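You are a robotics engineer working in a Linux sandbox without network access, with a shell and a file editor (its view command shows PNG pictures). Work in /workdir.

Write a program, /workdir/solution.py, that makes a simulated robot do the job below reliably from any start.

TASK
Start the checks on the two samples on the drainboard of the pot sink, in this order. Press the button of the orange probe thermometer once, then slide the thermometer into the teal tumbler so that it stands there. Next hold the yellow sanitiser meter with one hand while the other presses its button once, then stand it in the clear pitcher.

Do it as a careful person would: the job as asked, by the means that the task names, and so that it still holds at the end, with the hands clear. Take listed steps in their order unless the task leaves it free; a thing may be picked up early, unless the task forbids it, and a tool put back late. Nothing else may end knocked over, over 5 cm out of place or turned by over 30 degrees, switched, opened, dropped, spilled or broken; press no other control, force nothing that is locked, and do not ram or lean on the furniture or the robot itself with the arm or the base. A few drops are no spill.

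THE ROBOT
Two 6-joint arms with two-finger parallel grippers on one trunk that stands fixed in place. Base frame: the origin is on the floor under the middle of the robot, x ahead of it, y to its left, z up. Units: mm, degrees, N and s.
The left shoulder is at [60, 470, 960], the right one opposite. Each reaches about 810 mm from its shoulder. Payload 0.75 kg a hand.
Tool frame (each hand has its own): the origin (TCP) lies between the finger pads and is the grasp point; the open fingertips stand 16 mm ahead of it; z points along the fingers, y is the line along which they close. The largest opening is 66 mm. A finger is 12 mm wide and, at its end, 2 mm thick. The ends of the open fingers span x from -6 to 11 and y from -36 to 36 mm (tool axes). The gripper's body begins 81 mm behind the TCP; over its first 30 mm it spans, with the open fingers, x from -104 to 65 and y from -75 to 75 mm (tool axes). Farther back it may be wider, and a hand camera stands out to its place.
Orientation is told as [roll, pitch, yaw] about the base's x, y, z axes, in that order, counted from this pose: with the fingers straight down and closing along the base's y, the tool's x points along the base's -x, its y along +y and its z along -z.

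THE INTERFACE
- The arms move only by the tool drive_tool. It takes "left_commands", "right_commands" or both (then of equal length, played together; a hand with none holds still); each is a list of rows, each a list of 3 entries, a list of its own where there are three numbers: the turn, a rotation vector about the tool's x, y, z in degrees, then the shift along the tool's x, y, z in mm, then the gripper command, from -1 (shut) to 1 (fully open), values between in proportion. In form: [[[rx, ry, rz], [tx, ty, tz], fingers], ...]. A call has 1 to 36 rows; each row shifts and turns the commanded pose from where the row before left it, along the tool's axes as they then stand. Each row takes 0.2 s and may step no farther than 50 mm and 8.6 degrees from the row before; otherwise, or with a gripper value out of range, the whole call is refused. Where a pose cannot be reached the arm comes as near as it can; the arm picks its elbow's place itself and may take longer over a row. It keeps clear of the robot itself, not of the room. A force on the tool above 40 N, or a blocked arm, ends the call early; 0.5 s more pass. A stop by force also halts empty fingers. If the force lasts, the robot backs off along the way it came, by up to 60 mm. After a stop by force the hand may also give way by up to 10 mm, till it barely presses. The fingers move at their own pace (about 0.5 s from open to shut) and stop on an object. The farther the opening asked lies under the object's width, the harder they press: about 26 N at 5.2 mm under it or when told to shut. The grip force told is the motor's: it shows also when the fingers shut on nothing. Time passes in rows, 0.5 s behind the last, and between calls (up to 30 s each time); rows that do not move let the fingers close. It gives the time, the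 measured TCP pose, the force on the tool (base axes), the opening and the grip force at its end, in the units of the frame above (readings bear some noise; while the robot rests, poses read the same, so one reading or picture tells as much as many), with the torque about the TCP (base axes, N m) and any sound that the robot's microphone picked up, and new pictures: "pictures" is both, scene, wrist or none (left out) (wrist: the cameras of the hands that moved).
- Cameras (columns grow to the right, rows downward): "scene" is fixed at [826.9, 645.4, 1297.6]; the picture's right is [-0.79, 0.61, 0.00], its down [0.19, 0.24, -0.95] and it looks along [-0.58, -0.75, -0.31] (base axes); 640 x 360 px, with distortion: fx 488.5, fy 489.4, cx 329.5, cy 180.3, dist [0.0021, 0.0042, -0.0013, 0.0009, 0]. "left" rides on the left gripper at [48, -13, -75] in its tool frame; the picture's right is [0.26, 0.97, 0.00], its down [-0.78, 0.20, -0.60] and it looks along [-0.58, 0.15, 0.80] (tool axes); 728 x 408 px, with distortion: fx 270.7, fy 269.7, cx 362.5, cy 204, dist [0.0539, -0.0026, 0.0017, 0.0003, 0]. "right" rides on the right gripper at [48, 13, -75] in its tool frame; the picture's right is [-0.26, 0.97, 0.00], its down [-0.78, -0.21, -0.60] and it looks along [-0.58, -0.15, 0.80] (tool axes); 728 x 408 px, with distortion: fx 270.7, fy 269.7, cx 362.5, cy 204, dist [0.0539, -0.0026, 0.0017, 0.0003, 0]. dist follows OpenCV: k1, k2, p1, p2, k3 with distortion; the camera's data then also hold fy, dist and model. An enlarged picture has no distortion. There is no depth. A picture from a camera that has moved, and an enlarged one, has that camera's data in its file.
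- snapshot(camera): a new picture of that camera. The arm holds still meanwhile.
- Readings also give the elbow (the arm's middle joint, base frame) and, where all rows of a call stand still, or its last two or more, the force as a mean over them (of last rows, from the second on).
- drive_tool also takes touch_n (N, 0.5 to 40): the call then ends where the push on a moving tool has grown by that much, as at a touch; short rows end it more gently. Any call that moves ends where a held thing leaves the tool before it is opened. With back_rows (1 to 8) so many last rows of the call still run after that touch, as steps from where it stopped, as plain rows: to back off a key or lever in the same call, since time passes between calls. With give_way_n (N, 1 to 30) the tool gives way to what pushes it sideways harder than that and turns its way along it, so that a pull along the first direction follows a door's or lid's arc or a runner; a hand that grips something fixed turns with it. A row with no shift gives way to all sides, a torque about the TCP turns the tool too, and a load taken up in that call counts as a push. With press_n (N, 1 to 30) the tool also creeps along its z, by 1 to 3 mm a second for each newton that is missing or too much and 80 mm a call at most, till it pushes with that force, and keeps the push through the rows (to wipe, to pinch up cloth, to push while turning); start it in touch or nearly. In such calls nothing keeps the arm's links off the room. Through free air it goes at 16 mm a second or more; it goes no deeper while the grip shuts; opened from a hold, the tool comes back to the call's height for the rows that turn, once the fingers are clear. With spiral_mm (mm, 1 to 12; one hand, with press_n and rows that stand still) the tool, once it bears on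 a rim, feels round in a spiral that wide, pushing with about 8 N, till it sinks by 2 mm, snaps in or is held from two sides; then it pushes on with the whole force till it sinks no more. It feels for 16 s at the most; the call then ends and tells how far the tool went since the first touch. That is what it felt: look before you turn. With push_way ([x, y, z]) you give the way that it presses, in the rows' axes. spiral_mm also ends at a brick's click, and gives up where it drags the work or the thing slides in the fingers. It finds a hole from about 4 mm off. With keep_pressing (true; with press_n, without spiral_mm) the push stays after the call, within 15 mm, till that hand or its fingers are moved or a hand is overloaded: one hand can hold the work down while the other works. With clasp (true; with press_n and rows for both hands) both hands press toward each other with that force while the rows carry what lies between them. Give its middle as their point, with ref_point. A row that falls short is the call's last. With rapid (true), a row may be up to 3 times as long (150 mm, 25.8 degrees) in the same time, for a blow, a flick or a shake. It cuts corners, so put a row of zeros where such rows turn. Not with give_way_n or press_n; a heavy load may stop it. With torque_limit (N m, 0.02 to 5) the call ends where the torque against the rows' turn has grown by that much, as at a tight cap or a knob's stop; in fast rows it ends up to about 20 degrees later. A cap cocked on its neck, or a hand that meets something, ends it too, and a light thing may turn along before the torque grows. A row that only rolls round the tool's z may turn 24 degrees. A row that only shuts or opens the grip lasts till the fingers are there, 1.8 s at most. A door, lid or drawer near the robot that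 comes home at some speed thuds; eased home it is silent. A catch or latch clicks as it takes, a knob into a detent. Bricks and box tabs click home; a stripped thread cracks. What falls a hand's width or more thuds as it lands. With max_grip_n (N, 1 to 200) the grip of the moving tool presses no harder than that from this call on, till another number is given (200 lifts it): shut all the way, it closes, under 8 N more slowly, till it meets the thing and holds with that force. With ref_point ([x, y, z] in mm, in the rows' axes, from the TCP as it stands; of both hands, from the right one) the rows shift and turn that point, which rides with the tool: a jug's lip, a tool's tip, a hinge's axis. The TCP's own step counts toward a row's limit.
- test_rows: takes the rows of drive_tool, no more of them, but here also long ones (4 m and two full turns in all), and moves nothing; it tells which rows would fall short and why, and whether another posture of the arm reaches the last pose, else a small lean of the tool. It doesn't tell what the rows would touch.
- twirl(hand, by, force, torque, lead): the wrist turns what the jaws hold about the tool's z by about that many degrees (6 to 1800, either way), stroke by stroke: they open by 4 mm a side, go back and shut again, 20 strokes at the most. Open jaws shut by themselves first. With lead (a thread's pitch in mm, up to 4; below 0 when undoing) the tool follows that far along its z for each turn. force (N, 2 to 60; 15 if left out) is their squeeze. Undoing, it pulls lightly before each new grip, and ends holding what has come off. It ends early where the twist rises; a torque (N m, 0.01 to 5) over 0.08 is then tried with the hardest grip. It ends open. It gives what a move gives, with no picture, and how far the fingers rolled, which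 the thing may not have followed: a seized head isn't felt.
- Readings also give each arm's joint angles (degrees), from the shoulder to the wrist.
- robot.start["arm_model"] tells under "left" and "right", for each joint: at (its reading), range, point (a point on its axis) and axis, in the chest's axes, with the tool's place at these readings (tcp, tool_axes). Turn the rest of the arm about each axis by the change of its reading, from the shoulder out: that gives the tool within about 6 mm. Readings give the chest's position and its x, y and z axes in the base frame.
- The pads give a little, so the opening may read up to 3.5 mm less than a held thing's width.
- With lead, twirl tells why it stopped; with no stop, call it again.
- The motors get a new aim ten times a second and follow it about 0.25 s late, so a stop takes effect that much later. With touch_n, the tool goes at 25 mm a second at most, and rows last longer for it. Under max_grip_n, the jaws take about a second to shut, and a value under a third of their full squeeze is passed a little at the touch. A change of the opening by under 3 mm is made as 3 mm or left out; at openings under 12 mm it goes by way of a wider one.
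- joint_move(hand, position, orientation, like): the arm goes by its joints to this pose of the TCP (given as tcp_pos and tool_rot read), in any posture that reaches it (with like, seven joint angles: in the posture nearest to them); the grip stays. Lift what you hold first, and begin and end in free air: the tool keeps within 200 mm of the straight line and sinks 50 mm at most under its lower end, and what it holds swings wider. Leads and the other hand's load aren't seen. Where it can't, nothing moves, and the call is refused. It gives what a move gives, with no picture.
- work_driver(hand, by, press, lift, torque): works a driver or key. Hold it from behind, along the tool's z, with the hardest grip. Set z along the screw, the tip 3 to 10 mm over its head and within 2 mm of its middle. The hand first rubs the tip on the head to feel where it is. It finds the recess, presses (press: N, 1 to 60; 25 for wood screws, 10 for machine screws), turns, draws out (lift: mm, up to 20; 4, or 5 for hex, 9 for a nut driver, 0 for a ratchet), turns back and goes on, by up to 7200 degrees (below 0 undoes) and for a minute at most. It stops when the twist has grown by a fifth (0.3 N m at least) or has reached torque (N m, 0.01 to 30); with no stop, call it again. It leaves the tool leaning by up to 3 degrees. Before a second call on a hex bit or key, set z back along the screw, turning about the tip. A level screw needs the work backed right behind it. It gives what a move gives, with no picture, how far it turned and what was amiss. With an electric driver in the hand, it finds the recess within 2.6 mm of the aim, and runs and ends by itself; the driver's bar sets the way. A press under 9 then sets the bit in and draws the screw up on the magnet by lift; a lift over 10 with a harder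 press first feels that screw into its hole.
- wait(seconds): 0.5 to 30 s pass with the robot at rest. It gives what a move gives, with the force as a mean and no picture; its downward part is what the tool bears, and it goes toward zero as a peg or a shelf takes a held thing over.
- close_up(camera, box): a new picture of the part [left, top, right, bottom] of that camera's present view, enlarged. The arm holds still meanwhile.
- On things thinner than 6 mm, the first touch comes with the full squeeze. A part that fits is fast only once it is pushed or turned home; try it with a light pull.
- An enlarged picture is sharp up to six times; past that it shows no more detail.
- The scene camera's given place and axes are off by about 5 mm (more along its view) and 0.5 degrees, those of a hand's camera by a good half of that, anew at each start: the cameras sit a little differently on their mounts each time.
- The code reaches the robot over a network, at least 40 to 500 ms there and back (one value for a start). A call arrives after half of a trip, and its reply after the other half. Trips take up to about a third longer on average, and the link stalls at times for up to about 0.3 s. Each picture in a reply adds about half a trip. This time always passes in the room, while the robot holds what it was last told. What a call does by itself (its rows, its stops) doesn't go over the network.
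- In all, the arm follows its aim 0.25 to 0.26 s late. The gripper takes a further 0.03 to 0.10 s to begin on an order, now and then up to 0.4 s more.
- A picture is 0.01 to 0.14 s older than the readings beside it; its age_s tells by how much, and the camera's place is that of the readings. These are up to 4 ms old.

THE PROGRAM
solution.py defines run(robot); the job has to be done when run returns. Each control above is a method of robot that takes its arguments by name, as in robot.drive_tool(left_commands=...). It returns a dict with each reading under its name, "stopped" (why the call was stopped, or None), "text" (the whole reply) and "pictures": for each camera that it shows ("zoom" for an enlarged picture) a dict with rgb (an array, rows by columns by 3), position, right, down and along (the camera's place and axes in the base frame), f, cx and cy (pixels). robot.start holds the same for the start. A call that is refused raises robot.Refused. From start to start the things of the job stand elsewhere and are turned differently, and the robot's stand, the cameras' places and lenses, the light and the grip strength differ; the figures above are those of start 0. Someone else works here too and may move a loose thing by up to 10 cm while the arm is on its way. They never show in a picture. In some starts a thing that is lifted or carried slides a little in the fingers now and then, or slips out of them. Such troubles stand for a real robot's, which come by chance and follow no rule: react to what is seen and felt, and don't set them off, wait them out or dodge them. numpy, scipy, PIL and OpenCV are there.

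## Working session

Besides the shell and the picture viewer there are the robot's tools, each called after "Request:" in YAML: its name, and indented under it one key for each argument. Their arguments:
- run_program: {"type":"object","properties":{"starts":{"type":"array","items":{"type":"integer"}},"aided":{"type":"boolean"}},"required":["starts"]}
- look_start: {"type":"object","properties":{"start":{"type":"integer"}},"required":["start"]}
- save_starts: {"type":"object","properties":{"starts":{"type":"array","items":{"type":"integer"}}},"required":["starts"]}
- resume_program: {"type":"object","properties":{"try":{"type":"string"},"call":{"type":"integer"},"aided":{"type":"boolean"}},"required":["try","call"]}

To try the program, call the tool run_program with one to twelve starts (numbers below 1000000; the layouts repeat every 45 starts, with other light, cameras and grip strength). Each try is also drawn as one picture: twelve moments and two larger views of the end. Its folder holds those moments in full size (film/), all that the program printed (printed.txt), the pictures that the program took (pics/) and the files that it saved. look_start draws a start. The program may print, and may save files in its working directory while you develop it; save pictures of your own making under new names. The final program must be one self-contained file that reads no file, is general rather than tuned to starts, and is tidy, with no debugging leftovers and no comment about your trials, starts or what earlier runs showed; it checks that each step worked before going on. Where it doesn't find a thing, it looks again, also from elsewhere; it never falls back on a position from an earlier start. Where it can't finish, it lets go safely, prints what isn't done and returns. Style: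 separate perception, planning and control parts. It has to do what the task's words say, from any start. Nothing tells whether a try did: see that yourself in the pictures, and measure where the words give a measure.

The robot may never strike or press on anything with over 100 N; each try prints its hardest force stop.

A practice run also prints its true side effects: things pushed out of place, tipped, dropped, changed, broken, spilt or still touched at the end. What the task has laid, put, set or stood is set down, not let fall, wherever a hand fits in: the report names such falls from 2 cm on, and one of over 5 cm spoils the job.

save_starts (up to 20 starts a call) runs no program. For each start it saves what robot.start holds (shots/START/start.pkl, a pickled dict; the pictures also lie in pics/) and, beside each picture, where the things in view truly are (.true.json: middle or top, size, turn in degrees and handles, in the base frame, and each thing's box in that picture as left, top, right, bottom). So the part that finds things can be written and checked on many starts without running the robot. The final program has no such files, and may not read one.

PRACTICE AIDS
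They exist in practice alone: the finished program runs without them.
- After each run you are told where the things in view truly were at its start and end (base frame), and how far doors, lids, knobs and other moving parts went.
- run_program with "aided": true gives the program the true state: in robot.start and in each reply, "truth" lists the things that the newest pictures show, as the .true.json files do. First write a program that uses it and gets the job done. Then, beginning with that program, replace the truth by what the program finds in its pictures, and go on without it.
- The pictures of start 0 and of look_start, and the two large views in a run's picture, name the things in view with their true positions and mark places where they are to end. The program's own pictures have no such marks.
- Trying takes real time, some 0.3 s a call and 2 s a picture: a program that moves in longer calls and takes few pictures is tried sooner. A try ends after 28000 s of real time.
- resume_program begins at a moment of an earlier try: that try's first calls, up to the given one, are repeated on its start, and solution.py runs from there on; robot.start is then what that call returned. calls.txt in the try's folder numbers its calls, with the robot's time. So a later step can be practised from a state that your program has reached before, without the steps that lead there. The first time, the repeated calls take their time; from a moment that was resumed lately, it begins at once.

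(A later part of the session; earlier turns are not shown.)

```bash
cd /workdir; cat dev/src/b_see.py
```

```text
# ======================================================================================
# Perception
# ======================================================================================

SEARCH_AREA = np.array([(180.0, -620.0), (820.0, 520.0)])
HANDLE_YAWS, HANDLE_LEAD = np.arange(0.0, 360, 6), 12.0
COLOUR_LEVEL = {"orange": 35.0, "yellow": 35.0, "teal": 10.0, "pink": 2.2}


class View:
    """A picture with its lens, its camera's pose and a mask of what the robot hides."""

    def __init__(self, picture, camera_pose):
        self.rgb, self.pose = picture["rgb"], camera_pose
        self.focal = np.array([picture["f"], picture.get("fy", picture["f"])])
        self.centre = np.array([picture["cx"], picture["cy"]])
        self.distortion = np.array(picture.get("dist", np.zeros(5)), float)
        self.size = np.array(self.rgb.shape[1::-1])
        self.hidden = np.zeros(self.rgb.shape[:2], np.uint8)
        self._colours = {}

    def depth(self, points):
        return (points - place(self.pose)) @ self.pose[:3, Z]

    def scale(self, point):
        """Pixels per mm at a point."""
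        return self.focal[0] / max(self.depth(point), 20.0)

    def pixels(self, points):
        local = (points - place(self.pose)) @ self.pose[:3, :3]
        depth = np.maximum(local[..., Z], 1.0)
        x, y = local[..., X] / depth, local[..., Y] / depth
        k1, k2, p1, p2, _ = self.distortion
        r2 = np.minimum(x * x + y * y, 4.0)
        radial = 1 + k1 * r2 + k2 * r2 * r2
        return np.stack([x * radial + 2 * p1 * x * y + p2 * (r2 + 2 * x * x),
                         y * radial + 2 * p2 * x * y + p1 * (r2 + 2 * y * y)], -1) * self.focal + self.centre

    def rays(self, pixels):
        plain = (np.asarray(pixels, float).reshape(-1, 1, 2) - self.centre) / self.focal
        plain = cv2.undistortPoints(plain, np.eye(3), self.distortion).reshape(-1, 2)
        return np.c_[plain, np.ones(len(plain))] @ self.pose[:3, :3].T

    def on_level(self, pixels, z):
        """Where the rays through the pixels meet the height z (far off if they never do)."""
        rays, origin = self.rays(pixels), place(self.pose)
        return origin + rays * ((z - origin[Z]) / np.minimum(rays[:, Z], -1e-3))[:, None]

    def sample(self, image, pixels):
        flat = np.asarray(pixels, np.float32).reshape(-1, 2)
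        padded = np.resize(flat, (len(flat) // 1000 + 1, 1000, 2))
        values = cv2.remap(image, padded, None, cv2.INTER_LINEAR, borderMode=cv2.BORDER_REPLICATE)
        return values.ravel()[:len(flat)].reshape(np.shape(pixels)[:-1])

    def shows(self, pixels):
        framed = ((pixels > 2) & (pixels < self.size - 3)).all(-1)
        return framed & (self.sample(self.hidden, pixels) == 0)

    def paint(self, mask, points, value=1):
        corners = np.clip(self.pixels(points), -4000, 4000).astype(np.float32)
        cv2.fillConvexPoly(mask, np.round(cv2.convexHull(corners) * 8).astype(np.int32), value, shift=3)

    def hide_hull(self, points):
        if self.depth(points).max() > 10:
            self.paint(self.hidden, points)

    def hide_balls(self, centres, radii):
        rim = ring(1, 0, count=12) @ self.pose[:3, :3].T
        for centre, radius in zip(centres, radii):
            if self.depth(centre) > radius:
                self.hide_hull(centre + rim * radius)

    @cached_property
    def balanced(self):
        """The picture with its colour cast taken out; the steel around is taken as grey."""
        image = cv2.GaussianBlur(self.rgb.astype(np.float32), (0, 0), 0.8)
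        some = image[::4, ::4].reshape(-1, 3)
        tint = some / (some.mean(1, keepdims=True) + 1e-3)
        greyish = (some.mean(1) > 50) & (some.max(1) < 248) & (abs(tint - 1).max(1) < 0.2)
        return image / np.median(tint[greyish], 0) if greyish.sum() > 50 else image

    @cached_property
    def lightness(self):
        return np.log(self.balanced.max(2) + 20)

    def colour(self, name):
        """How strong a colour is at each pixel, and a mask of the pixels that have it."""
        if name not in self._colours:
            image = cv2.GaussianBlur(self.balanced, (0, 0), 1.2) if name == "pink" else self.balanced
            r, g, b = cv2.split(image)
            if name == "orange":
                strength = r - g
                member = (strength > 0.25 * r) & (abs(g - b) < 0.6 * strength)
            elif name == "yellow":
                strength = np.minimum(r, 1.15 * g) - b
                member = (strength > 0.3 * g) & (r > 0.9 * g) & (g - b > r - g)
            elif name == "teal":
                strength = np.minimum(g - r, 0.3 * g)
                member = (strength > 0.15 * g) & (b > r + 0.3 * strength) & (b < g + 0.4 * strength)
            else:
                tint = 100 * np.minimum((r + b) / 2 - g, 2.5 * (b - g)) / (g + 20)
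                member = (tint < 20) & (r < 1.45 * g) & (g > 45)
                strength = np.clip(tint, 0, 5) * member
            self._colours[name] = strength, (member & (strength > COLOUR_LEVEL[name])).astype(np.uint8)
        return self._colours[name]


@dataclass
class Sighting:
    """A thing's pose as one picture shows it; the covariance is in the thing's own axes."""
    pose: np.ndarray
    covariance: np.ndarray
    quality: float


# --- Fitting a model's outlines to the edges in a picture ---

def outline(view, thing, T):
    """Model points on the thing's colour edges, and normals that point out of the colour."""
    images = [view.pixels(carry(T, s.points)).astype(np.float32) for s in thing.shapes]
    orders = [cv2.convexHull(image, returnPoints=False).ravel() for image in images]
    hulls = [image[order] for image, order in zip(images, orders)]
    face_shown = place(inverse(T), place(view.pose))[Z] > BODY[Z] + 5
    points, normals = [], []
    for index, (shape, order, hull) in enumerate(zip(thing.shapes, orders, hulls)):
        if shape.colour == 0 or (shape.colour < 0 and not face_shown):
            continue
        sides = np.roll(hull, -1, 0) - hull
        ends = np.cumsum(length(sides) + 1e-6)
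        along = np.linspace(0, ends[-1], shape.samples, endpoint=False)
        side = np.searchsorted(ends, along, side="right")
        share = (1 - (ends[side] - along) / (length(sides[side]) + 1e-6))[:, None]
        pixels = hull[side] + share * sides[side]
        keep = np.ones(len(pixels), bool)
        for other, other_hull in enumerate(hulls):
            if other != index:
                inside = np.array([cv2.pointPolygonTest(other_hull, (float(u), float(v)), True)
                                   for u, v in pixels])
                keep &= inside > 2.5 if other == 0 else inside < -1.5
        corners = shape.points[order]
        points.append((corners[side] * (1 - share) + np.roll(corners, -1, 0)[side] * share)[keep])
        normal = sides[side][:, ::-1] * (1, -1) * shape.colour
        normals.append((normal / (length(normal)[:, None] + 1e-6))[keep])
    return np.concatenate(points), np.concatenate(normals)


def find_edges(view, image, pixels, normals, reach):
    """The place and size of the steepest fall of the image along each normal, within reach."""
    steps = np.arange(-np.ceil(reach) - 1.5, np.ceil(reach) + 1.6, 0.5)
    values = view.sample(image, pixels[:, None] + steps[:, None] * normals[:, None])
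    fall, steps = values[:, :-6] - values[:, 6:], steps[3:-3]
    best = np.clip((fall * (1 - 0.3 * (steps / steps[-1]) ** 2)).argmax(1), 1, len(steps) - 2)
    before, peak, after = (fall[np.arange(len(fall)), best + k] for k in (-1, 0, 1))
    fraction = np.clip((before - after) / np.minimum(before - 2 * peak + after, -1e-6), -2, 2) / 4
    return pixels + (steps[best] + fraction)[:, None] * normals, peak


def robust_step(misses, slopes, tolerance, prior_miss, prior_spread):
    """One reweighted least-squares step, and the information matrix that goes with it."""
    weights = 1 / (1 + (misses / tolerance) ** 2) / (3 * max(tolerance, 0.5)) ** 2
    information = slopes.T * weights @ slopes + np.diag(1 / prior_spread ** 2)
    pull = slopes.T @ (weights * misses) + prior_miss / prior_spread ** 2
    return -np.linalg.solve(information, pull), information


def overlap(view, thing, T):
    """How well the model's coloured area and the picture's agree, from 0 to 1."""
    member = view.colour(thing.colour)[1] > 0
    model = np.zeros_like(view.hidden)
    view.paint(model, carry(T, thing.shapes[0].points))
    margin = 2 * int(5 * view.scale(place(T))) + 3
    near = cv2.dilate(model, np.ones((margin, margin), np.uint8)) > 0
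    if place(inverse(T), place(view.pose))[Z] > BODY[Z]:
        for shape in thing.shapes:
            if shape.colour < 0:
                view.paint(model, carry(T, shape.points), 0)
    known = near & (member | (view.hidden == 0))
    return (known & member & (model > 0)).sum() / max((known & (member | (model > 0))).sum(), 1)


def fit_pose(view, thing, start, spread):
    """Refine a pose, known to within spread, on the picture's colour edges."""
    strength, member = view.colour(thing.colour)
    T, scale = start, view.scale(place(start))
    blur = 2.0 if thing is PITCHER else 1.0
    for reach in (10, 7, 4, 3, 2, 2):
        points, normals = outline(view, thing, T)
        pixels = view.pixels(carry(T, points))
        shown = view.shows(pixels) & view.shows(pixels + 2 * normals)
        if shown.sum() < 25:
            return None
        points, normals, pixels = points[shown], normals[shown], pixels[shown]
        edges, fall = find_edges(view, strength, pixels, normals, max(3, blur * reach * scale))
        good = fall > max(0.25 * np.percentile(fall, 80), 0.2 * COLOUR_LEVEL[thing.colour])
        good &= view.shows(edges + 2 * normals)
        if good.sum() < 20:
            return None
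        tolerance = blur * max(0.5, reach * scale / 5)

        def misses(step):
            return ((view.pixels(carry(nudge(T, step), points[good])) - edges[good]) * normals[good]).sum(1)

        for _ in range(2):
            step, information = robust_step(misses(np.zeros(6)), jacobian(misses, 6), tolerance,
                                            offset(start, T), spread)
            T = nudge(T, step)
    support = (abs(misses(np.zeros(6))) < 2.5 * tolerance).sum() / len(points)
    return Sighting(T, np.linalg.inv(information) + model_doubt(view, thing, T),
                    support * overlap(view, thing, T))


def model_doubt(view, thing, T):
    """The part of a fit's covariance that comes from the model and not from the pixels."""
    sight = place(inverse(T), place(view.pose))
    range_share, across, angle = {PITCHER: (0.06, 2.5, 8.0), TUMBLER: (0.02, 1.0, 2.5)}.get(
        thing, (0.008, 0.5, 1.2))
    pixel = 1 / view.scale(place(T))
    covariance = np.diag(np.repeat([np.hypot(across, pixel / 2), np.hypot(angle, pixel)], 3) ** 2)
    covariance[:3, :3] += np.outer(sight, sight) * (range_share ** 2 + (0.012 * pixel) ** 2)
    return covariance


def fit_camera_shift(view, hand):
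    """How far a hand's camera sits off its given mount, from the outline of the open fingers.
    The view's pose is that mount in the tool frame."""
    lines = finger_outlines(hand)
    share = np.linspace(0.12, 0.88, 8)[:, None, None, None]
    points = (lines[:, :-1] + share * np.diff(lines, axis=1)).reshape(-1, 3)
    ahead = (lines[:, :-1] + (share + 0.02) * np.diff(lines, axis=1)).reshape(-1, 3)
    normals = (view.pixels(ahead) - view.pixels(points))[:, ::-1] * (1, -1)
    normals /= length(normals)[:, None]
    moved = np.zeros(3)
    for reach in (24, 16, 10, 6, 3, 3):
        edges, fall = find_edges(view, -view.lightness, view.pixels(points - moved), normals, reach)
        good = fall > 0.25

        def misses(step):
            return ((view.pixels(points[good] - moved - step) - edges[good]) * normals[good]).sum(1)

        for _ in range(3):
            moved = moved + robust_step(misses(np.zeros(3)), jacobian(misses, 3), reach / 5,
                                        moved, np.full(3, 20.0))[0]
    return moved, (abs(misses(np.zeros(3))) < 1).sum() / len(points)


# --- Searching ---

def coloured_at(view, thing, poses, points):
    """For each pose, the share of the model points that show the thing's colour; a hidden
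    point counts half."""
    pixels = view.pixels(carry(poses, points))
    framed = ((pixels > 0) & (pixels < view.size - 1)).all(-1)
    member = view.sample(view.colour(thing.colour)[1], pixels) * framed
    return np.where((member == 0) & ~view.shows(pixels), 0.5, member).mean(-1)


def likeness(view, thing, poses, pixels):
    """A quick score for each pose: does the model explain these coloured pixels, and no more?"""
    if isinstance(thing, Vessel):
        (low_radius, low), (high_radius, high) = thing.coloured
        levels = np.linspace(low, high, 5)
        radii = np.linspace(low_radius, high_radius, 5)
        spots = np.array([view.on_level(pixels, BOARD_Z + z)[:, :2] for z in levels])
        apart = length(spots - place(poses)[:, None, None, :2])
        explained = (apart < radii[:, None] + 3).any(1).mean(-1)
        points = np.concatenate([ring(0.8 * r, z, count=8) for r, z in zip(radii, levels)])
        return explained + coloured_at(view, thing, poses, points)
    back = inverse(poses)
    origin = place(back, place(view.pose))[:, None]
    rays = view.rays(pixels) @ np.swapaxes(back[:, :3, :3], 1, 2) + 1e-9
    ends = np.stack([(-BODY - origin) / rays, (BODY - origin) / rays])
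    explained = (ends.min(0).max(-1) < ends.max(0).min(-1)).mean(-1)
    plain = [(x, y, 9) for x in (-52, -42, -8, 4, 16, 53) for y in (-11, 0, 11)]
    patches = [(DISPLAY_X + x, y, 12) for x in (-5, 5) for y in (-9, 9)] + [KEY_TOP, (35, 0, 17)] * 2
    patched = np.where(origin[:, 0, Z] > BODY[Z] + 5, 1 - coloured_at(view, thing, poses, patches), 0.4)
    return explained + coloured_at(view, thing, poses, plain) + 0.5 * patched


def coloured_pixels(view, thing, around, radius):
    """A sample of the clearly coloured pixels whose rays pass near a point."""
    strength, member = view.colour(thing.colour)
    pixels = np.argwhere(member)[:, ::-1]
    if len(pixels) < 20:
        return None
    pixels = pixels[::len(pixels) // 3000 + 1]
    rays = view.rays(pixels)
    pixels = pixels[length(np.cross(rays / length(rays)[:, None], around - place(view.pose))) < radius]
    if len(pixels) < 20:
        return None
    values = strength[pixels[:, 1], pixels[:, 0]]
    pixels = pixels[values > 0.45 * np.percentile(values, 90)]
    return pixels[np.linspace(0, len(pixels) - 1, 90).astype(int)]


def best_fit(view, thing, poses, spread, tries=3):
    """Fit from the most promising of the given poses and return the best sighting, if any."""
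    pixels = coloured_pixels(view, thing, place(poses).mean(0), 100)
    if pixels is None:
        return None
    scores, sightings = likeness(view, thing, poses, pixels), []
    probes = np.array([(-60, 0, 0), (60, 0, 0), (0, 0, 25)]) * isinstance(thing, Instrument)
    for _ in range(tries):
        start = poses[scores.argmax()]
        sightings.append(fit_pose(view, thing, start, spread))
        if sightings[-1] and sightings[-1].quality > 0.8:
            break
        scores[length(carry(poses, probes) - carry(start, probes)).max(-1) < 20] = -1
    best = max(filter(None, sightings), key=lambda s: s.quality, default=None)
    return best if best and best.quality > (0.3 if thing is PITCHER else 0.45) else None


def resting_poses(thing, point):
    """Poses in which a thing may rest on the board near a point."""
    if isinstance(thing, Vessel):
        x, y = grid(range(-48, 49, 6), range(-48, 49, 6))
        return shift(point[X] + x, point[Y] + y, BOARD_Z)
    yaw, x, y = grid(range(0, 360, 10), range(-48, 49, 8), range(-16, 17, 8))
    return shift(point[X], point[Y], BOARD_Z + BODY[Z]) @ turn(Z, yaw) @ shift(x, y)


def find_on_board(view, thing):
    """Search the whole picture for a thing that rests on the board."""
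    count, _, stats, centres = cv2.connectedComponentsWithStats(view.colour(thing.colour)[1])
    height = np.mean([z for _, z in thing.coloured]) if isinstance(thing, Vessel) else 16
    spread = np.array([30, 30, 20, 5, 5, 20 if isinstance(thing, Instrument) else 1], float)
    seeds, best = [], None
    for blob in 1 + np.argsort(-stats[1:, cv2.CC_STAT_AREA])[:12]:
        point = view.on_level(centres[blob], BOARD_Z + height)[0]
        area = stats[blob, cv2.CC_STAT_AREA] / view.scale(point) ** 2
        in_area = ((point[:2] > SEARCH_AREA[0]) & (point[:2] < SEARCH_AREA[1])).all()
        if not in_area or not 400 < area < 30000 or any(length(point - s) < 45 for s in seeds):
            continue
        seeds.append(point)
        found = best_fit(view, thing, resting_poses(thing, point), spread)
        if found and (best is None or found.quality > best.quality):
            best = found
        if len(seeds) == 4 or (best and best.quality > 0.75):
            break
    return best


def handle_scores(view, T):
    """For each way that the pitcher's handle may point, the evidence that its faint outline
    gives: above zero where it shows, below where it is missing, zero where it is hidden."""
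    scale = view.scale(place(T, (0, 0, PITCHER.height / 2)))
    grey = cv2.GaussianBlur(view.balanced.mean(2), (0, 0), max(0.4, 0.6 * scale))
    gx, gy = (cv2.Sobel(grey, cv2.CV_32F, *order) for order in ((1, 0), (0, 1)))
    energy = gx * gx + gy * gy
    energy += 3 * np.median(energy) + 1e-3
    doubled = (gx * gx - gy * gy) / energy, 2 * gx * gy / energy
    covered = view.hidden.copy()
    view.paint(covered, carry(T, np.r_[ring(PITCHER.radius - 2, 0), ring(PITCHER.radius + 5, PITCHER.height)]))

    knots = np.linspace(0, len(HANDLE) - 1, 40)
    line = np.stack([np.interp(knots, range(len(HANDLE)), column) for column in HANDLE.T], -1)
    line = carry(T @ turn(Z, HANDLE_YAWS), line)
    middle = view.pixels(line)
    along = np.gradient(middle, axis=1)
    normals = along[..., ::-1] * (1, -1) / (length(along)[..., None] + 1e-6)
    half = HANDLE_RADIUS * view.focal[0] / np.maximum(view.depth(line), 20)[..., None]
    edges = np.concatenate([middle + half * normals, middle - half * normals], 1)
    nx, ny = np.moveaxis(np.tile(normals, (1, 2, 1)), -1, 0)
    weights = np.tile(np.minimum(length(along) / (4 * scale), 1), 2)
    weights *= view.shows(edges) & (view.sample(covered, edges) == 0)
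    scores = []
    for moved in np.c_[tuple(grid(*[np.arange(-4, 5, 2)] * 2))] * scale:
        match = [view.sample(doubled[0], pixels) * (nx * nx - ny * ny) + view.sample(doubled[1], pixels) * 2 * nx * ny
                 for pixels in (edges + moved + k * scale * np.stack([nx, ny], -1) for k in (-1.2, 0, 1.2))]
        scores.append((weights * (np.max(match, 0) - 0.45)).sum(1))
    return np.max(scores, 0)
```

```bash
cd /workdir; cat dev/src/c_world.py
```

```text
# --- What is known ---

def given_pose(picture):
    axes = np.c_[picture["right"], picture["down"], picture["along"]]
    return pose(Rotation.from_matrix(axes).as_matrix(), picture["position"])


class World:
    """A Kalman filter over the scene camera's error, each arm's joint offsets, the play that is
    left at each hand, and the things' poses. A held thing's pose is kept in its hand's frame."""

    PARTS = ("scene", "left joints", "right joints", "left", "right") + THINGS
    SCENE_SPREAD = (5, 5, 8, 0.5, 0.5, 0.5)
    JOINT_SPREAD = (2, 1.5, 2, 5, 2.5, 3)
    PLAY_SPREAD = np.array([2, 2, 2, 1, 1, 1.0])
    RESTING_SPREAD = (150, 150, 0.3, 0.3, 0.3, 60)
    STANDING_SPREAD = (6, 14, 14, 25, 7, 7)
    HELD_SPREAD = (8, 1, 6, 4, 12, 3)
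    SURPRISE = 25.0

    def __init__(self, start):
        self.scene_pose = given_pose(start["pictures"]["scene"])
        self.mounts = {hand: camera_mount(hand) for hand in SIDE}
        self.readings, self.openings, self.anchors, self.holders = {}, {}, {}, {}
        self.handle_scores = np.zeros(len(HANDLE_YAWS))
        self.standing, self.footprints = set(), []
        self.state = np.zeros(6 * len(self.PARTS))
        self.covariance = np.zeros((len(self.state),) * 2)
        self.restart("scene", self.SCENE_SPREAD)
        for hand in SIDE:
            self.restart(f"{hand} joints", self.JOINT_SPREAD)
            self.restart(hand, self.PLAY_SPREAD)
        self.note(start)

    def part(self, name):
        first = 6 * self.PARTS.index(name)
        return slice(first, first + 6)

    def restart(self, name, spread, kept=0.0):
        """Forget one part of the state, all but the share kept."""
        part = self.part(name)
        self.state[part] *= kept
        self.covariance[part] *= kept
        self.covariance[:, part] *= kept
        self.covariance[part, part] += np.diag(np.square(spread)) * (1 - kept ** 2)

    def note(self, reply):
        """Take in the readings of a reply."""
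        for hand in SIDE:
            reading = np.delete(np.array(reply[f"{hand}_joint angles"], float), 2)
            travel = length(reading - self.readings.get(hand, reading))
            self.restart(hand, self.PLAY_SPREAD, kept=np.exp(-travel / 120))
            self.readings[hand], self.openings[hand] = reading, reply[f"{hand}_gripper_width"]

    def put(self, thing, T, spread, holder=None):
        self.holders[thing] = holder
        self.anchors[thing] = inverse(self.tool(holder)) @ T if holder else T
        self.restart(thing, spread)

    def put_on_board(self, thing, T):
        if isinstance(thing, Vessel):
            resting = shift(T[X, 3], T[Y, 3], BOARD_Z)
        else:
            resting = shift(T[X, 3], T[Y, 3], BOARD_Z + BODY[Z]) @ turn(Z, heading(T))
        if thing is PITCHER:
            self.handle_scores[:] = 0
        self.put(thing, resting, self.RESTING_SPREAD)

    def drop(self, thing):
        self.anchors.pop(thing, None)
        self.holders.pop(thing, None)
        self.standing.discard(thing)

    def mark_board(self):
        """Remember where the things rest: what lies between those places is level board."""
        for thing, holder in self.holders.items():
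            if not holder and thing not in self.standing:
                corners = ring(thing.radius, 0, count=8) if isinstance(thing, Vessel) else [
                    (x, y, 0) for x in (thing.tip_x, BODY[X]) for y in (-BODY[Y], BODY[Y])]
                self.footprints.extend(carry(self.pose(thing), corners)[:, :2])

    def angles(self, hand):
        return self.readings[hand] + self.state[self.part(f"{hand} joints")]

    def solve(self, hand, tools):
        return joint_angles(hand, tools @ inverse(nudge(np.eye(4), self.state[self.part(hand)])))

    def tool(self, hand, step=0.0):
        state = self.state + step
        q = self.readings[hand] + state[self.part(f"{hand} joints")]
        return nudge(tool_pose(hand, q), state[self.part(hand)])

    def camera(self, name, step=0.0):
        if name in SIDE:
            return self.tool(name, step) @ self.mounts[name]
        return nudge(self.scene_pose, (self.state + step)[self.part(name)])

    def pose(self, thing, step=0.0):
        T = nudge(self.anchors[thing], (self.state + step)[self.part(thing)])
        return self.tool(self.holders[thing], step) @ T if self.holders[thing] else T

    def load(self, hand):
        return next((thing for thing, holder in self.holders.items() if holder == hand), None)

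    def grasp(self, thing):
        """The holding tool's pose in the thing's frame."""
        return inverse(self.pose(thing)) @ self.tool(self.holders[thing])

    def handle_yaws(self):
        """The ways in which the pitcher's handle may point, by what has been seen of it."""
        return HANDLE_YAWS[self.handle_scores >= self.handle_scores.max() - HANDLE_LEAD]

    def _misses(self, camera, thing, seen, step):
        """How a pose in a camera's frame differs from what the state foretells."""
        misses = offset(self.camera(camera, step) @ seen, self.pose(thing, step))
        return misses[:5] if isinstance(thing, Vessel) else misses

    def guesses(self, camera, thing, count=800):
        """Poses at which this camera may see the thing, the likeliest first."""
        T = self.pose(thing)
        seen = inverse(self.camera(camera)) @ T
        slopes = jacobian(lambda step: self._misses(camera, thing, seen, step), len(self.state))
        spread = slopes @ self.covariance @ slopes.T + np.eye(len(slopes))
        steps = np.random.default_rng(0).multivariate_normal(np.zeros(len(slopes)), spread, count)
        steps = np.pad(steps, ((0, 0), (0, 6 - len(slopes)))) * np.linspace(0, 1.7, count)[:, None] ** 0.5
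        return T @ pose(Rotation.from_rotvec(steps[:, 3:], degrees=True).as_matrix(), steps[:, :3])

    def observe(self, camera, thing, sighting, check_only=False):
        """Take in a sighting unless it conflicts with the state, and say whether it agrees."""
        seen, step = inverse(self.camera(camera)) @ sighting.pose, np.zeros(len(self.state))
        for _ in range(2):
            slopes = jacobian(lambda more: self._misses(camera, thing, seen, step + more), len(step))
            misses = self._misses(camera, thing, seen, step) - slopes @ step
            noise = sighting.covariance[:len(misses), :len(misses)]
            weights = np.linalg.inv(slopes @ self.covariance @ slopes.T + noise)
            gain = self.covariance @ slopes.T @ weights
            step = -gain @ misses
        agrees = misses @ weights @ misses < self.SURPRISE
        if agrees and not check_only:
            keep = np.eye(len(step)) - gain @ slopes
            self.state += step
            self.covariance = keep @ self.covariance @ keep.T + gain @ noise @ gain.T
        return agrees


class Eyes:
    """Takes pictures and brings the world up to date with them."""

    FIT_SPREAD = np.array([30, 30, 30, 15, 15, 15.0])

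    def __init__(self, robot, world):
        self.robot, self.world = robot, world
        self.mount_support = dict.fromkeys(SIDE, 0.4)

    def look(self, camera, things=THINGS, check_only=False):
        """Take a picture; return those of the things that it shows."""
        picture = self.robot.snapshot(camera=camera)["pictures"][camera]
        if camera in SIDE:
            self._check_mount(camera, picture)
        view = View(picture, np.eye(4))
        return {thing for thing in things if self._find(camera, view, np.eye(4), thing, check_only)}

    def magnify(self, thing):
        """Look at a thing whose place is roughly known in an enlarged scene picture."""
        whole = View(self.robot.start["pictures"]["scene"], self.world.camera("scene"))
        middle = place(self.world.pose(thing)) + UP * (thing.height / 2 if isinstance(thing, Vessel) else 0)
        half = np.minimum(np.array([16 / 9, 1]) * (125 if thing is PITCHER else 95) * whole.scale(middle),
                          whole.size / 2)
        centre = np.clip(whole.pixels(middle), half, whole.size - half)
        box = [int(edge) for edge in np.r_[centre - half, centre + half]]
        picture = self.robot.close_up(camera="scene", box=box)["pictures"]["zoom"]
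        aim = inverse(self.world.scene_pose) @ given_pose(picture)
        return self._find("scene", View(picture, np.eye(4)), aim, thing, False)

    def _check_mount(self, hand, picture):
        if self.world.openings[hand] > MAX_OPENING - 0.5 and self.mount_support[hand] < 0.8:
            moved, support = fit_camera_shift(View(picture, camera_mount(hand)), hand)
            if support > self.mount_support[hand] and length(moved) < 12:
                self.mount_support[hand] = support
                self.world.mounts[hand] = shift(*moved) @ camera_mount(hand)

    def _mask(self, camera, view, thing):
        """Mark what the arms and the nearer things hide."""
        world = self.world
        view.hidden[:] = 0
        far = view.depth(place(world.pose(thing))) if thing in world.anchors else np.inf
        for hand in SIDE:
            if hand == camera:
                for hull in finger_hulls(world.openings[hand]):
                    view.hide_hull(carry(world.tool(hand), hull))
            else:
                centres, radii = arm_balls(hand, world.angles(hand), world.openings[hand])
                nearer = view.depth(centres) < far + 15
                view.hide_balls(centres[nearer], radii[nearer] + 2)
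        for other in world.anchors.keys() - {thing, PITCHER}:
            if view.depth(place(world.pose(other))) < far + 60 * isinstance(thing, Vessel):
                for shape in other.shapes:
                    view.hide_hull(carry(world.pose(other), shape.points))

    def _find(self, camera, view, aim, thing, check_only):
        """Fit the thing where it is expected. If it isn't there, find where it has gone."""
        world = self.world
        view.pose = world.camera(camera) @ aim
        self._mask(camera, view, thing)
        sighting, known, held = None, thing in world.anchors, world.holders.get(thing)
        if known:
            spread = self.FIT_SPREAD * ((1, 1, 1, 0.4, 0.4, 0.05) if isinstance(thing, Vessel) else 1)
            sighting = best_fit(view, thing, world.guesses(camera, thing), spread)
            if sighting and world.observe(camera, thing, sighting, check_only):
                return self._seen(camera, view, aim, thing, check_only)
        sure = (0.4 if thing is PITCHER else 0.6) * known
        if held or thing in world.standing:
            if not sighting or sighting.quality < sure:
                return False
            world.put(thing, sighting.pose, world.HELD_SPREAD if held else world.STANDING_SPREAD, held)
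            return world.observe(camera, thing, sighting)
        sighting = max(filter(None, (sighting, find_on_board(view, thing))), key=lambda s: s.quality, default=None)
        if not sighting or sighting.quality < sure:
            return False
        trial = deepcopy(world)
        trial.put_on_board(thing, sighting.pose)
        if not trial.observe(camera, thing, sighting):
            return False
        world.put_on_board(thing, sighting.pose)
        world.observe(camera, thing, sighting)
        return self._seen(camera, view, aim, thing, False)

    def _seen(self, camera, view, aim, thing, check_only):
        if thing is PITCHER and not check_only:
            view.pose = self.world.camera(camera) @ aim
            self.world.handle_scores += handle_scores(view, self.world.pose(thing))
        return True
```

```bash
cd /workdir; cat dev/src/d_plan.py
```

```text
# ======================================================================================
# Planning
# ======================================================================================

# Outside the easy range friction grows or the wrist nears its straight position.
JOINT_RANGE = np.array([(-50, 125), (-80, 65), (42, 145), (-158, 158), (15, 115), (-164, 164)]).T
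EASY_RANGE = np.array([(-30, 110), (-60, 50), (62, 130), (-120, 120), (32, 100), (-140, 140)]).T
RISE = (0, -11, 5, 0, 0, 0)
RIM_Z, CLUTTER_Z = 945.0, 1005.0
TRAVEL_ROOM = 12.0
CLOSE, OVER_KEY, WITHDRAW = 35.0, 12.0, 70.0
GRASP_OPENING = 54.0
HANDOVER_COST = 2.5


class Trouble(Exception):
    """A step could not be planned or did not go as planned."""


def strain(q):
    """A cost for postures near the joints' limits; infinite beyond them."""
    beyond = np.maximum((q - EASY_RANGE[0]) / (JOINT_RANGE[0] - EASY_RANGE[0]),
                        (q - EASY_RANGE[1]) / (JOINT_RANGE[1] - EASY_RANGE[1])).clip(0)
    return np.where((beyond <= 1).all(-1), (beyond ** 2).sum(-1), np.inf)


def tightness(room):
    """A cost for narrow gaps; the obstacles' margins may be used up, but at a high price."""
    return np.where(room > -6, 2 * (1 - room / 18).clip(0) ** 2 - 0.7 * room.clip(None, 0), np.inf)


def ball_gaps(centres, balls):
    """The distance from each point to the nearest of the balls."""
    return (cdist(centres.reshape(-1, 3), balls[:, :3]) - balls[:, 3]).min(1).reshape(centres.shape[:-1])


def placed(T, balls, margin=0.0):
    return np.c_[carry(T, balls[:, :3]), balls[:, 3] + margin]


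def partner_margins(count):
    return np.where(np.arange(count) < FINGER_BALL_COUNT, 0, 15)


def home(hand):
    """A high pose at the side from which the hand's camera overlooks the board."""
    return shift(290, 350 * SIDE[hand], 1210) @ turn(Z, -55 * SIDE[hand]) @ turn(Y, 155)


def lookouts(hand):
    """Poses to search the board from."""
    return [home(hand)] + [shift(x, y * SIDE[hand], 1230) @ turn(Z, yaw * SIDE[hand]) @ turn(Y, 155)
                           for x, y, yaw in ((300, 120, -20), (480, 330, -90), (300, 330, 0))]


class Space:
    """The room that one arm has. Each obstacle is grown by the least gap to be kept from it."""

    def __init__(self, world, hand, skip=(), partner=None):
        """partner: the other arm's joint angles, if that arm is to count as an obstacle."""
        self.world, self.hand = world, hand
        self.cylinders, self.balls = [(0, 0, 70, 3000)], np.array([(*shoulder(OTHER[hand]), 100)])
        for thing in world.anchors.keys() - {world.load(hand), *skip}:
            T = world.pose(thing)
            if isinstance(thing, Vessel):
                self.cylinders.append((T[X, 3], T[Y, 3], thing.radius + 8, T[Z, 3] + thing.height + 6))
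            else:
                self.add(placed(T, thing.balls, 2 if T[Z, 3] < RIM_Z else 10))
            if thing is PITCHER:
                points = carry(T @ turn(Z, world.handle_yaws()), np.r_[HANDLE[1:-1], [SPOUT]]).reshape(-1, 3)
                self.add(np.c_[points, np.full(len(points), HANDLE_RADIUS + 9)])
        if partner is not None:
            centres, radii = arm_balls(OTHER[hand], partner, world.openings[OTHER[hand]])
            self.add(np.c_[centres, radii + partner_margins(len(radii))])
        self.board = ConvexHull(world.footprints).equations
        self.far_x = np.max(world.footprints, 0)[X] + 60

    def add(self, balls):
        self.balls = np.r_[self.balls, balls]

    def off_board(self, points):
        return (points[..., :2] @ self.board[:, :2].T + self.board[:, 2]).max(-1)

    def gaps(self, points, low=False):
        """The distance from each point to the nearest obstacle. Off the known board there may be
        its raised rim, and taller things at the back. For low points the board does not count."""
        x, y, z = np.moveaxis(points, -1, 0)
        ground = np.maximum(z - RIM_Z, np.minimum(z - BOARD_Z - 8, 10 - self.off_board(points)))
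        gaps = np.minimum(np.where(low, np.inf, ground), np.maximum(self.far_x - x, z - CLUTTER_Z))
        for cx, cy, radius, top in self.cylinders:
            out, up = np.hypot(x - cx, y - cy) - radius, z - top
            gaps = np.minimum(gaps, np.hypot(out.clip(0), up.clip(0)) + np.maximum(out, up).clip(None, 0))
        return np.minimum(gaps, ball_gaps(points, self.balls))

    def room(self, q, opening, load=None, working=True):
        """The least gap round the arm and its load (balls in the tool frame). At work, the
        fingers and the load may come down to the board."""
        centres, radii = arm_balls(self.hand, q, opening)
        low = np.zeros(len(radii), bool)
        low[:FINGER_BALL_COUNT], low[-UPPER_ARM_BALL_COUNT:] = working, True
        room = (self.gaps(centres, low) - radii).min(-1)
        if load is None:
            return room
        carried = self.gaps(carry(tool_pose(self.hand, q), load[:, :3]), working) - load[:, 3]
        return np.minimum(room, carried.min(-1))

    def reach(self, tools):
        """Joint angles and strain for sequences of tool poses that the arm is to pass through."""
        q = self.world.solve(self.hand, tools)
        smooth = (abs(np.diff(q, axis=-2)) < 50).all((-1, -2))
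        return q, np.where(smooth, strain(q).max(-1), np.inf)

    def costs(self, tools, opening, load=None):
        """The cost of each sequence of tool poses."""
        q, costs = self.reach(tools)
        able = np.isfinite(costs)
        if able.any():
            costs[able] += tightness(self.room(q[able], opening, load).min(-1))
        return costs

    def best(self, tools, preferences, opening, load=None):
        """The cost and index of the best sequence; obstacles are checked only as far as needed."""
        bounds = self.reach(tools)[1] + preferences
        order, best = np.argsort(bounds), (np.inf, 0)
        for batch in np.split(order, range(32, len(order), 32)):
            if not bounds[batch[0]] < best[0]:
                break
            costs = self.costs(tools[batch], opening, load) + preferences[batch]
            best = min(best, (costs.min(), batch[costs.argmin()]))
        return best


def load_balls(thing, grasp):
    return placed(inverse(grasp), thing.balls)


def plan_travel(world, hand, goal):
    """Joint angles to pass through on a free way to the goal angles."""
    space, thing = Space(world, hand, partner=world.angles(OTHER[hand])), world.load(hand)
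    load = load_balls(thing, world.grasp(thing)) if thing else None
    ends = np.array([world.angles(hand), goal])

    def room(q):
        return space.room(q, world.openings[hand], load, working=False)

    end_room = room(ends)

    def free(a, b):
        q = np.linspace(a, b, int(abs(b - a).max() / 2) + 2)
        needed = np.minimum(TRAVEL_ROOM, (end_room - 1.5 + 0.4 * cdist(q, ends)).min(1))
        return (room(q) >= needed).all()

    if free(*ends):
        return ends[1:]
    random = np.random.default_rng(0)
    for scatter in (12, 25, 45):
        nodes = ends[0] + random.uniform(-0.5, 1.5, (300, 1)).clip(0, 1) * (ends[1] - ends[0])
        nodes += scatter * (random.normal(size=nodes.shape) * (0.8, 0.6, 0.8, 1, 1, 1) + (0, -1, 0, 0, 0, 0))
        nodes = nodes[np.isfinite(strain(nodes))]
        nodes = np.r_[ends, nodes[room(nodes) > TRAVEL_ROOM + 5][:100]]
        weighted = nodes * (1, 1, 1, 0.5, 0.5, 0.5)
        steps, checked = cdist(weighted, weighted) + 10, set()
        steps[0, 1] = steps[1, 0] = np.inf
        for _ in range(300):
            before = dijkstra(steps, indices=1, return_predecessors=True)[1]
            if before[0] < 0:
                break
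            route = [0]
            while route[-1] != 1:
                route.append(before[route[-1]])
            for a, b in zip(route, route[1:]):
                if (a, b) not in checked and not free(nodes[a], nodes[b]):
                    steps[a, b] = steps[b, a] = np.inf
                    break
                checked.add((a, b))
            else:
                return nodes[route[1:]]
    raise Trouble(f"no free way for the {hand} hand")


@dataclass
class Contacts:
    """Ways for a hand to come at an instrument, with their costs for each hand. A way is three
    tool poses in the instrument's frame: off the face, just short of the contact, and at it."""
    ways: np.ndarray
    costs: dict
    opening: float


def ways_to(tools, roll=0):
    """The ways to tool poses that are given for the button's face, rolled on to another face."""
    ways = np.stack([shift(z=45) @ tools @ shift(z=-45), tools @ shift(z=-CLOSE), tools], -3)
    return turn(X, roll)[..., None, :, :] @ ways


def presses():
    """The shut fingers' ways to the button; their lowest corner comes down on its middle."""
    tilt, lean, spin = grid((0, 15, 30, 43, 55), range(0, 360, 15), range(0, 360, 20))
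    tilt, lean, spin = (a[(tilt > 0) | (lean == 0)] for a in (tilt, lean, spin))
    tools = turn(Z, lean) @ turn(Y, tilt) @ turn(Z, spin) @ turn(X, 180)
    lowest = FINGERTIP + np.tanh(-4 * tools[:, Z, :3]) * (4.5, 1.5, 0)
    ways = ways_to(shift(*KEY_TOP) @ tools @ pose(origin=-lowest))
    ways[:, :2] = shift(z=OVER_KEY) @ ways[:, :2]
    return Contacts(ways, dict.fromkeys(SIDE, (tilt / 40) ** 2), 0.0)


def grasp_poses(along, tilt, flip, lean=0.0):
    """Grasps across an instrument's width. A tilt above zero puts the hand toward the button's
    end, a lean to one side. Without a flip the hand's camera looks toward the probe."""
    rise = 6 * abs(np.sin(np.radians(tilt))) + (GRASP_OPENING / 2 * abs(np.sin(np.radians(lean))) - 3).clip(0)
    tips = shift(along, 0, 4.5 - BODY[Z] + rise) @ turn(X, lean)
    return tips @ turn(Y, tilt) @ turn(Z, flip) @ turn(X, 180) @ shift(*np.negative(FINGERTIP))


def from_behind(grasp):
    return grasp[..., Z, Z] > 0


def insertions(thing, vessel):
    """Ways into a vessel, as the instrument's poses in the vessel's frame, and their costs.
    Each ends leaning close to the rim, toward the button's side or away from it."""
    facing, side, first_lean = grid(range(0, 360, 15), (-1, 1), (0, -15, -30, -45))
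    share = np.linspace(0, 1, 5)
    last_lean = side * np.degrees(np.arctan2(sum(vessel.rest), vessel.height - VESSEL_FLOOR))
    lean = first_lean[:, None] + np.outer(last_lean - first_lean, share)
    tip = shift(np.outer(side * vessel.rest[0], share), 0,
                np.linspace(vessel.height + 30, VESSEL_FLOOR + 2, len(share)))
    poses = turn(Z, facing)[:, None] @ tip @ turn(Y, -90 - lean) @ shift(-thing.tip_x)
    return poses, ((last_lean - first_lean) / 35) ** 2


class Planner:
    """Chooses hands, grasps and poses from what the world holds."""

    ALONG, TILT, FLIP = grid((-42, -25, -8, 10, 28, 44), range(-50, 51, 10), (0, 180))
    GRASPS = grasp_poses(ALONG, TILT, FLIP)
    GRASP_COSTS = ((ALONG + 5) / 50) ** 2 + (TILT / 45) ** 2

    def __init__(self, world):
        self.world = world
        self.shunned = []

    def shun(self, hand):
        """Keep away from the hand's present pose in later choices."""
        self.shunned.append((hand, self.world.tool(hand)))

    def _dislike(self, hand, tools):
        costs = np.zeros(len(tools))
        for other, T in self.shunned:
            cosine = (np.einsum("nij,ij->n", tools[:, :3, :3], T[:3, :3]) - 1) / 2
            costs += 3 * (other == hand) * (cosine > 0.93) * (length(place(tools) - place(T)) < 110)
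        return costs

    def choose(self, thing, contacts):
        """The best hand and way to the instrument where it now is, and the cost."""
        world, best = self.world, (np.inf, None, None)
        holder, tools = world.holders[thing], world.pose(thing) @ contacts.ways
        for hand in sorted(SIDE.keys() - {holder}):
            space = Space(world, hand, [thing], world.angles(holder) if holder else None)
            costs = contacts.costs[hand] + self._dislike(hand, tools[:, 1])
            cost, index = space.best(tools, costs, contacts.opening)
            if cost < best[0]:
                best = cost, hand, contacts.ways[index]
        return best

    def meeting(self, thing, contacts):
        """The pose at which to hold an instrument up for the other hand to come at it."""
        world, holder, grasp = self.world, self.world.holders[thing], self.world.grasp(thing)
        hand = OTHER[holder]
        gripper = np.r_[finger_balls(contacts.opening), body_balls(hand)]
        holding = np.r_[finger_balls(world.openings[holder]), body_balls(holder)]
        holding = placed(grasp, holding, partner_margins(len(holding)))
        room = (ball_gaps(carry(contacts.ways, gripper[:, :3]), holding) - gripper[:, 3]).min((1, 2))
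        way_costs = contacts.costs[hand] + tightness(room)
        few = np.argsort(way_costs)[:min(40, np.isfinite(way_costs).sum())]

        x, y, z, yaw, pitch, roll = grid((340, 420), (-70, 0, 70), (1040, 1130, 1200),
                                         range(0, 360, 30), (-90, -60, -30, 0, 30), range(0, 360, 45))
        poses = shift(x, y, z) @ turn(Z, yaw) @ turn(Y, pitch) @ turn(X, roll)
        spaces = {name: Space(world, name, [thing]) for name in SIDE}
        costs = (z - BOARD_Z) / 400 + self._dislike(holder, poses @ grasp)
        costs += 2 * spaces[holder].reach((poses @ grasp)[:, None])[1]
        facing = spaces[hand].reach(poses[:, None, None] @ contacts.ways[few[:8], 2:])[1]
        likely = np.argsort(costs + np.minimum(facing.min(1, initial=np.inf), 3))[:600]
        poses, costs = poses[likely], costs[likely]
        costs += spaces[holder].costs((poses @ grasp)[:, None], world.openings[holder], load_balls(thing, grasp))
        reach = spaces[hand].reach(poses[:, None, None] @ contacts.ways[few, ::2])[1]
        bounds, best = costs + (reach + way_costs[few]).min(1, initial=np.inf), (np.inf, None)
        for index in np.argsort(bounds)[:60]:
            if not bounds[index] < best[0]:
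                break
            space = Space(world, hand, [thing], world.solve(holder, poses[index] @ grasp))
            tools = poses[index] @ contacts.ways[few]
            cost = costs[index] + space.best(tools, contacts.costs[hand][few], contacts.opening)[0]
            if cost < best[0]:
                best = cost, poses[index]
        if best[1] is None:
            raise Trouble(f"no place for both hands to meet at the {thing.name}")
        return best[1]

    def insertion(self, thing, vessel, hand, grasp):
        """The cost of the best way into the vessel with this grasp, and its poses."""
        poses, costs = insertions(thing, vessel)
        poses = poses @ turn(X, 180 * from_behind(grasp))
        tools = self.world.pose(vessel) @ poses @ grasp
        costs = costs + self._dislike(hand, tools[:, 0])
        costs += tools[:, 0, Z, X] < 0  # The hand's camera sees the vessel only from the upper side.
        tools = np.concatenate([tools, tools[:, -1:] @ shift(z=-WITHDRAW)], 1)
        cost, index = Space(self.world, hand, [thing]).best(tools, costs, GRASP_OPENING)
        return cost, poses[index]

    def prospects(self, thing, vessel):
        """For each hand and grasp, what it still costs to get the instrument into the vessel."""
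        costs = {hand: np.full(len(self.GRASPS), np.inf) for hand in SIDE}
        for hand, index in product(SIDE, np.flatnonzero((self.ALONG > -10) & (self.TILT >= -30))):
            costs[hand][index] = self.insertion(thing, vessel, hand, self.GRASPS[index])[0]
        for _ in range(2):
            passed_on = self.passed_on(costs)
            costs = {hand: np.minimum(costs[hand], passed_on[hand]) for hand in SIDE}
        return costs

    def passed_on(self, costs):
        """The same costs for grasps from which the instrument first goes to the other hand."""
        clash = np.where(abs(self.ALONG[:, None] - self.ALONG) < 30, np.inf, 0)
        return {hand: HANDOVER_COST + (clash + self.GRASP_COSTS + costs[OTHER[hand]]).min(1) for hand in SIDE}

    def picks(self, prospects):
        """Grasps on a lying instrument. For a long reach the hand may lean to one side."""
        index, lean = grid(range(len(self.GRASPS)), (0, -8, 8, -15, 15, -21, 21, -26, 26))
        index = index.astype(int)
        ways = ways_to(grasp_poses(self.ALONG[index], self.TILT[index], self.FLIP[index], lean))
        costs = self.GRASP_COSTS[index] + (lean / 10) ** 2
        return Contacts(ways, {hand: costs + prospects[hand][index] for hand in SIDE}, GRASP_OPENING)

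    def takes(self, thing, prospects):
        """Grasps on a held instrument, from the side that the holding hand leaves free."""
        ways = ways_to(self.GRASPS, 0 if from_behind(self.world.grasp(thing)) else 180)
        return Contacts(ways, {hand: self.GRASP_COSTS + prospects[hand] for hand in SIDE}, GRASP_OPENING)
```

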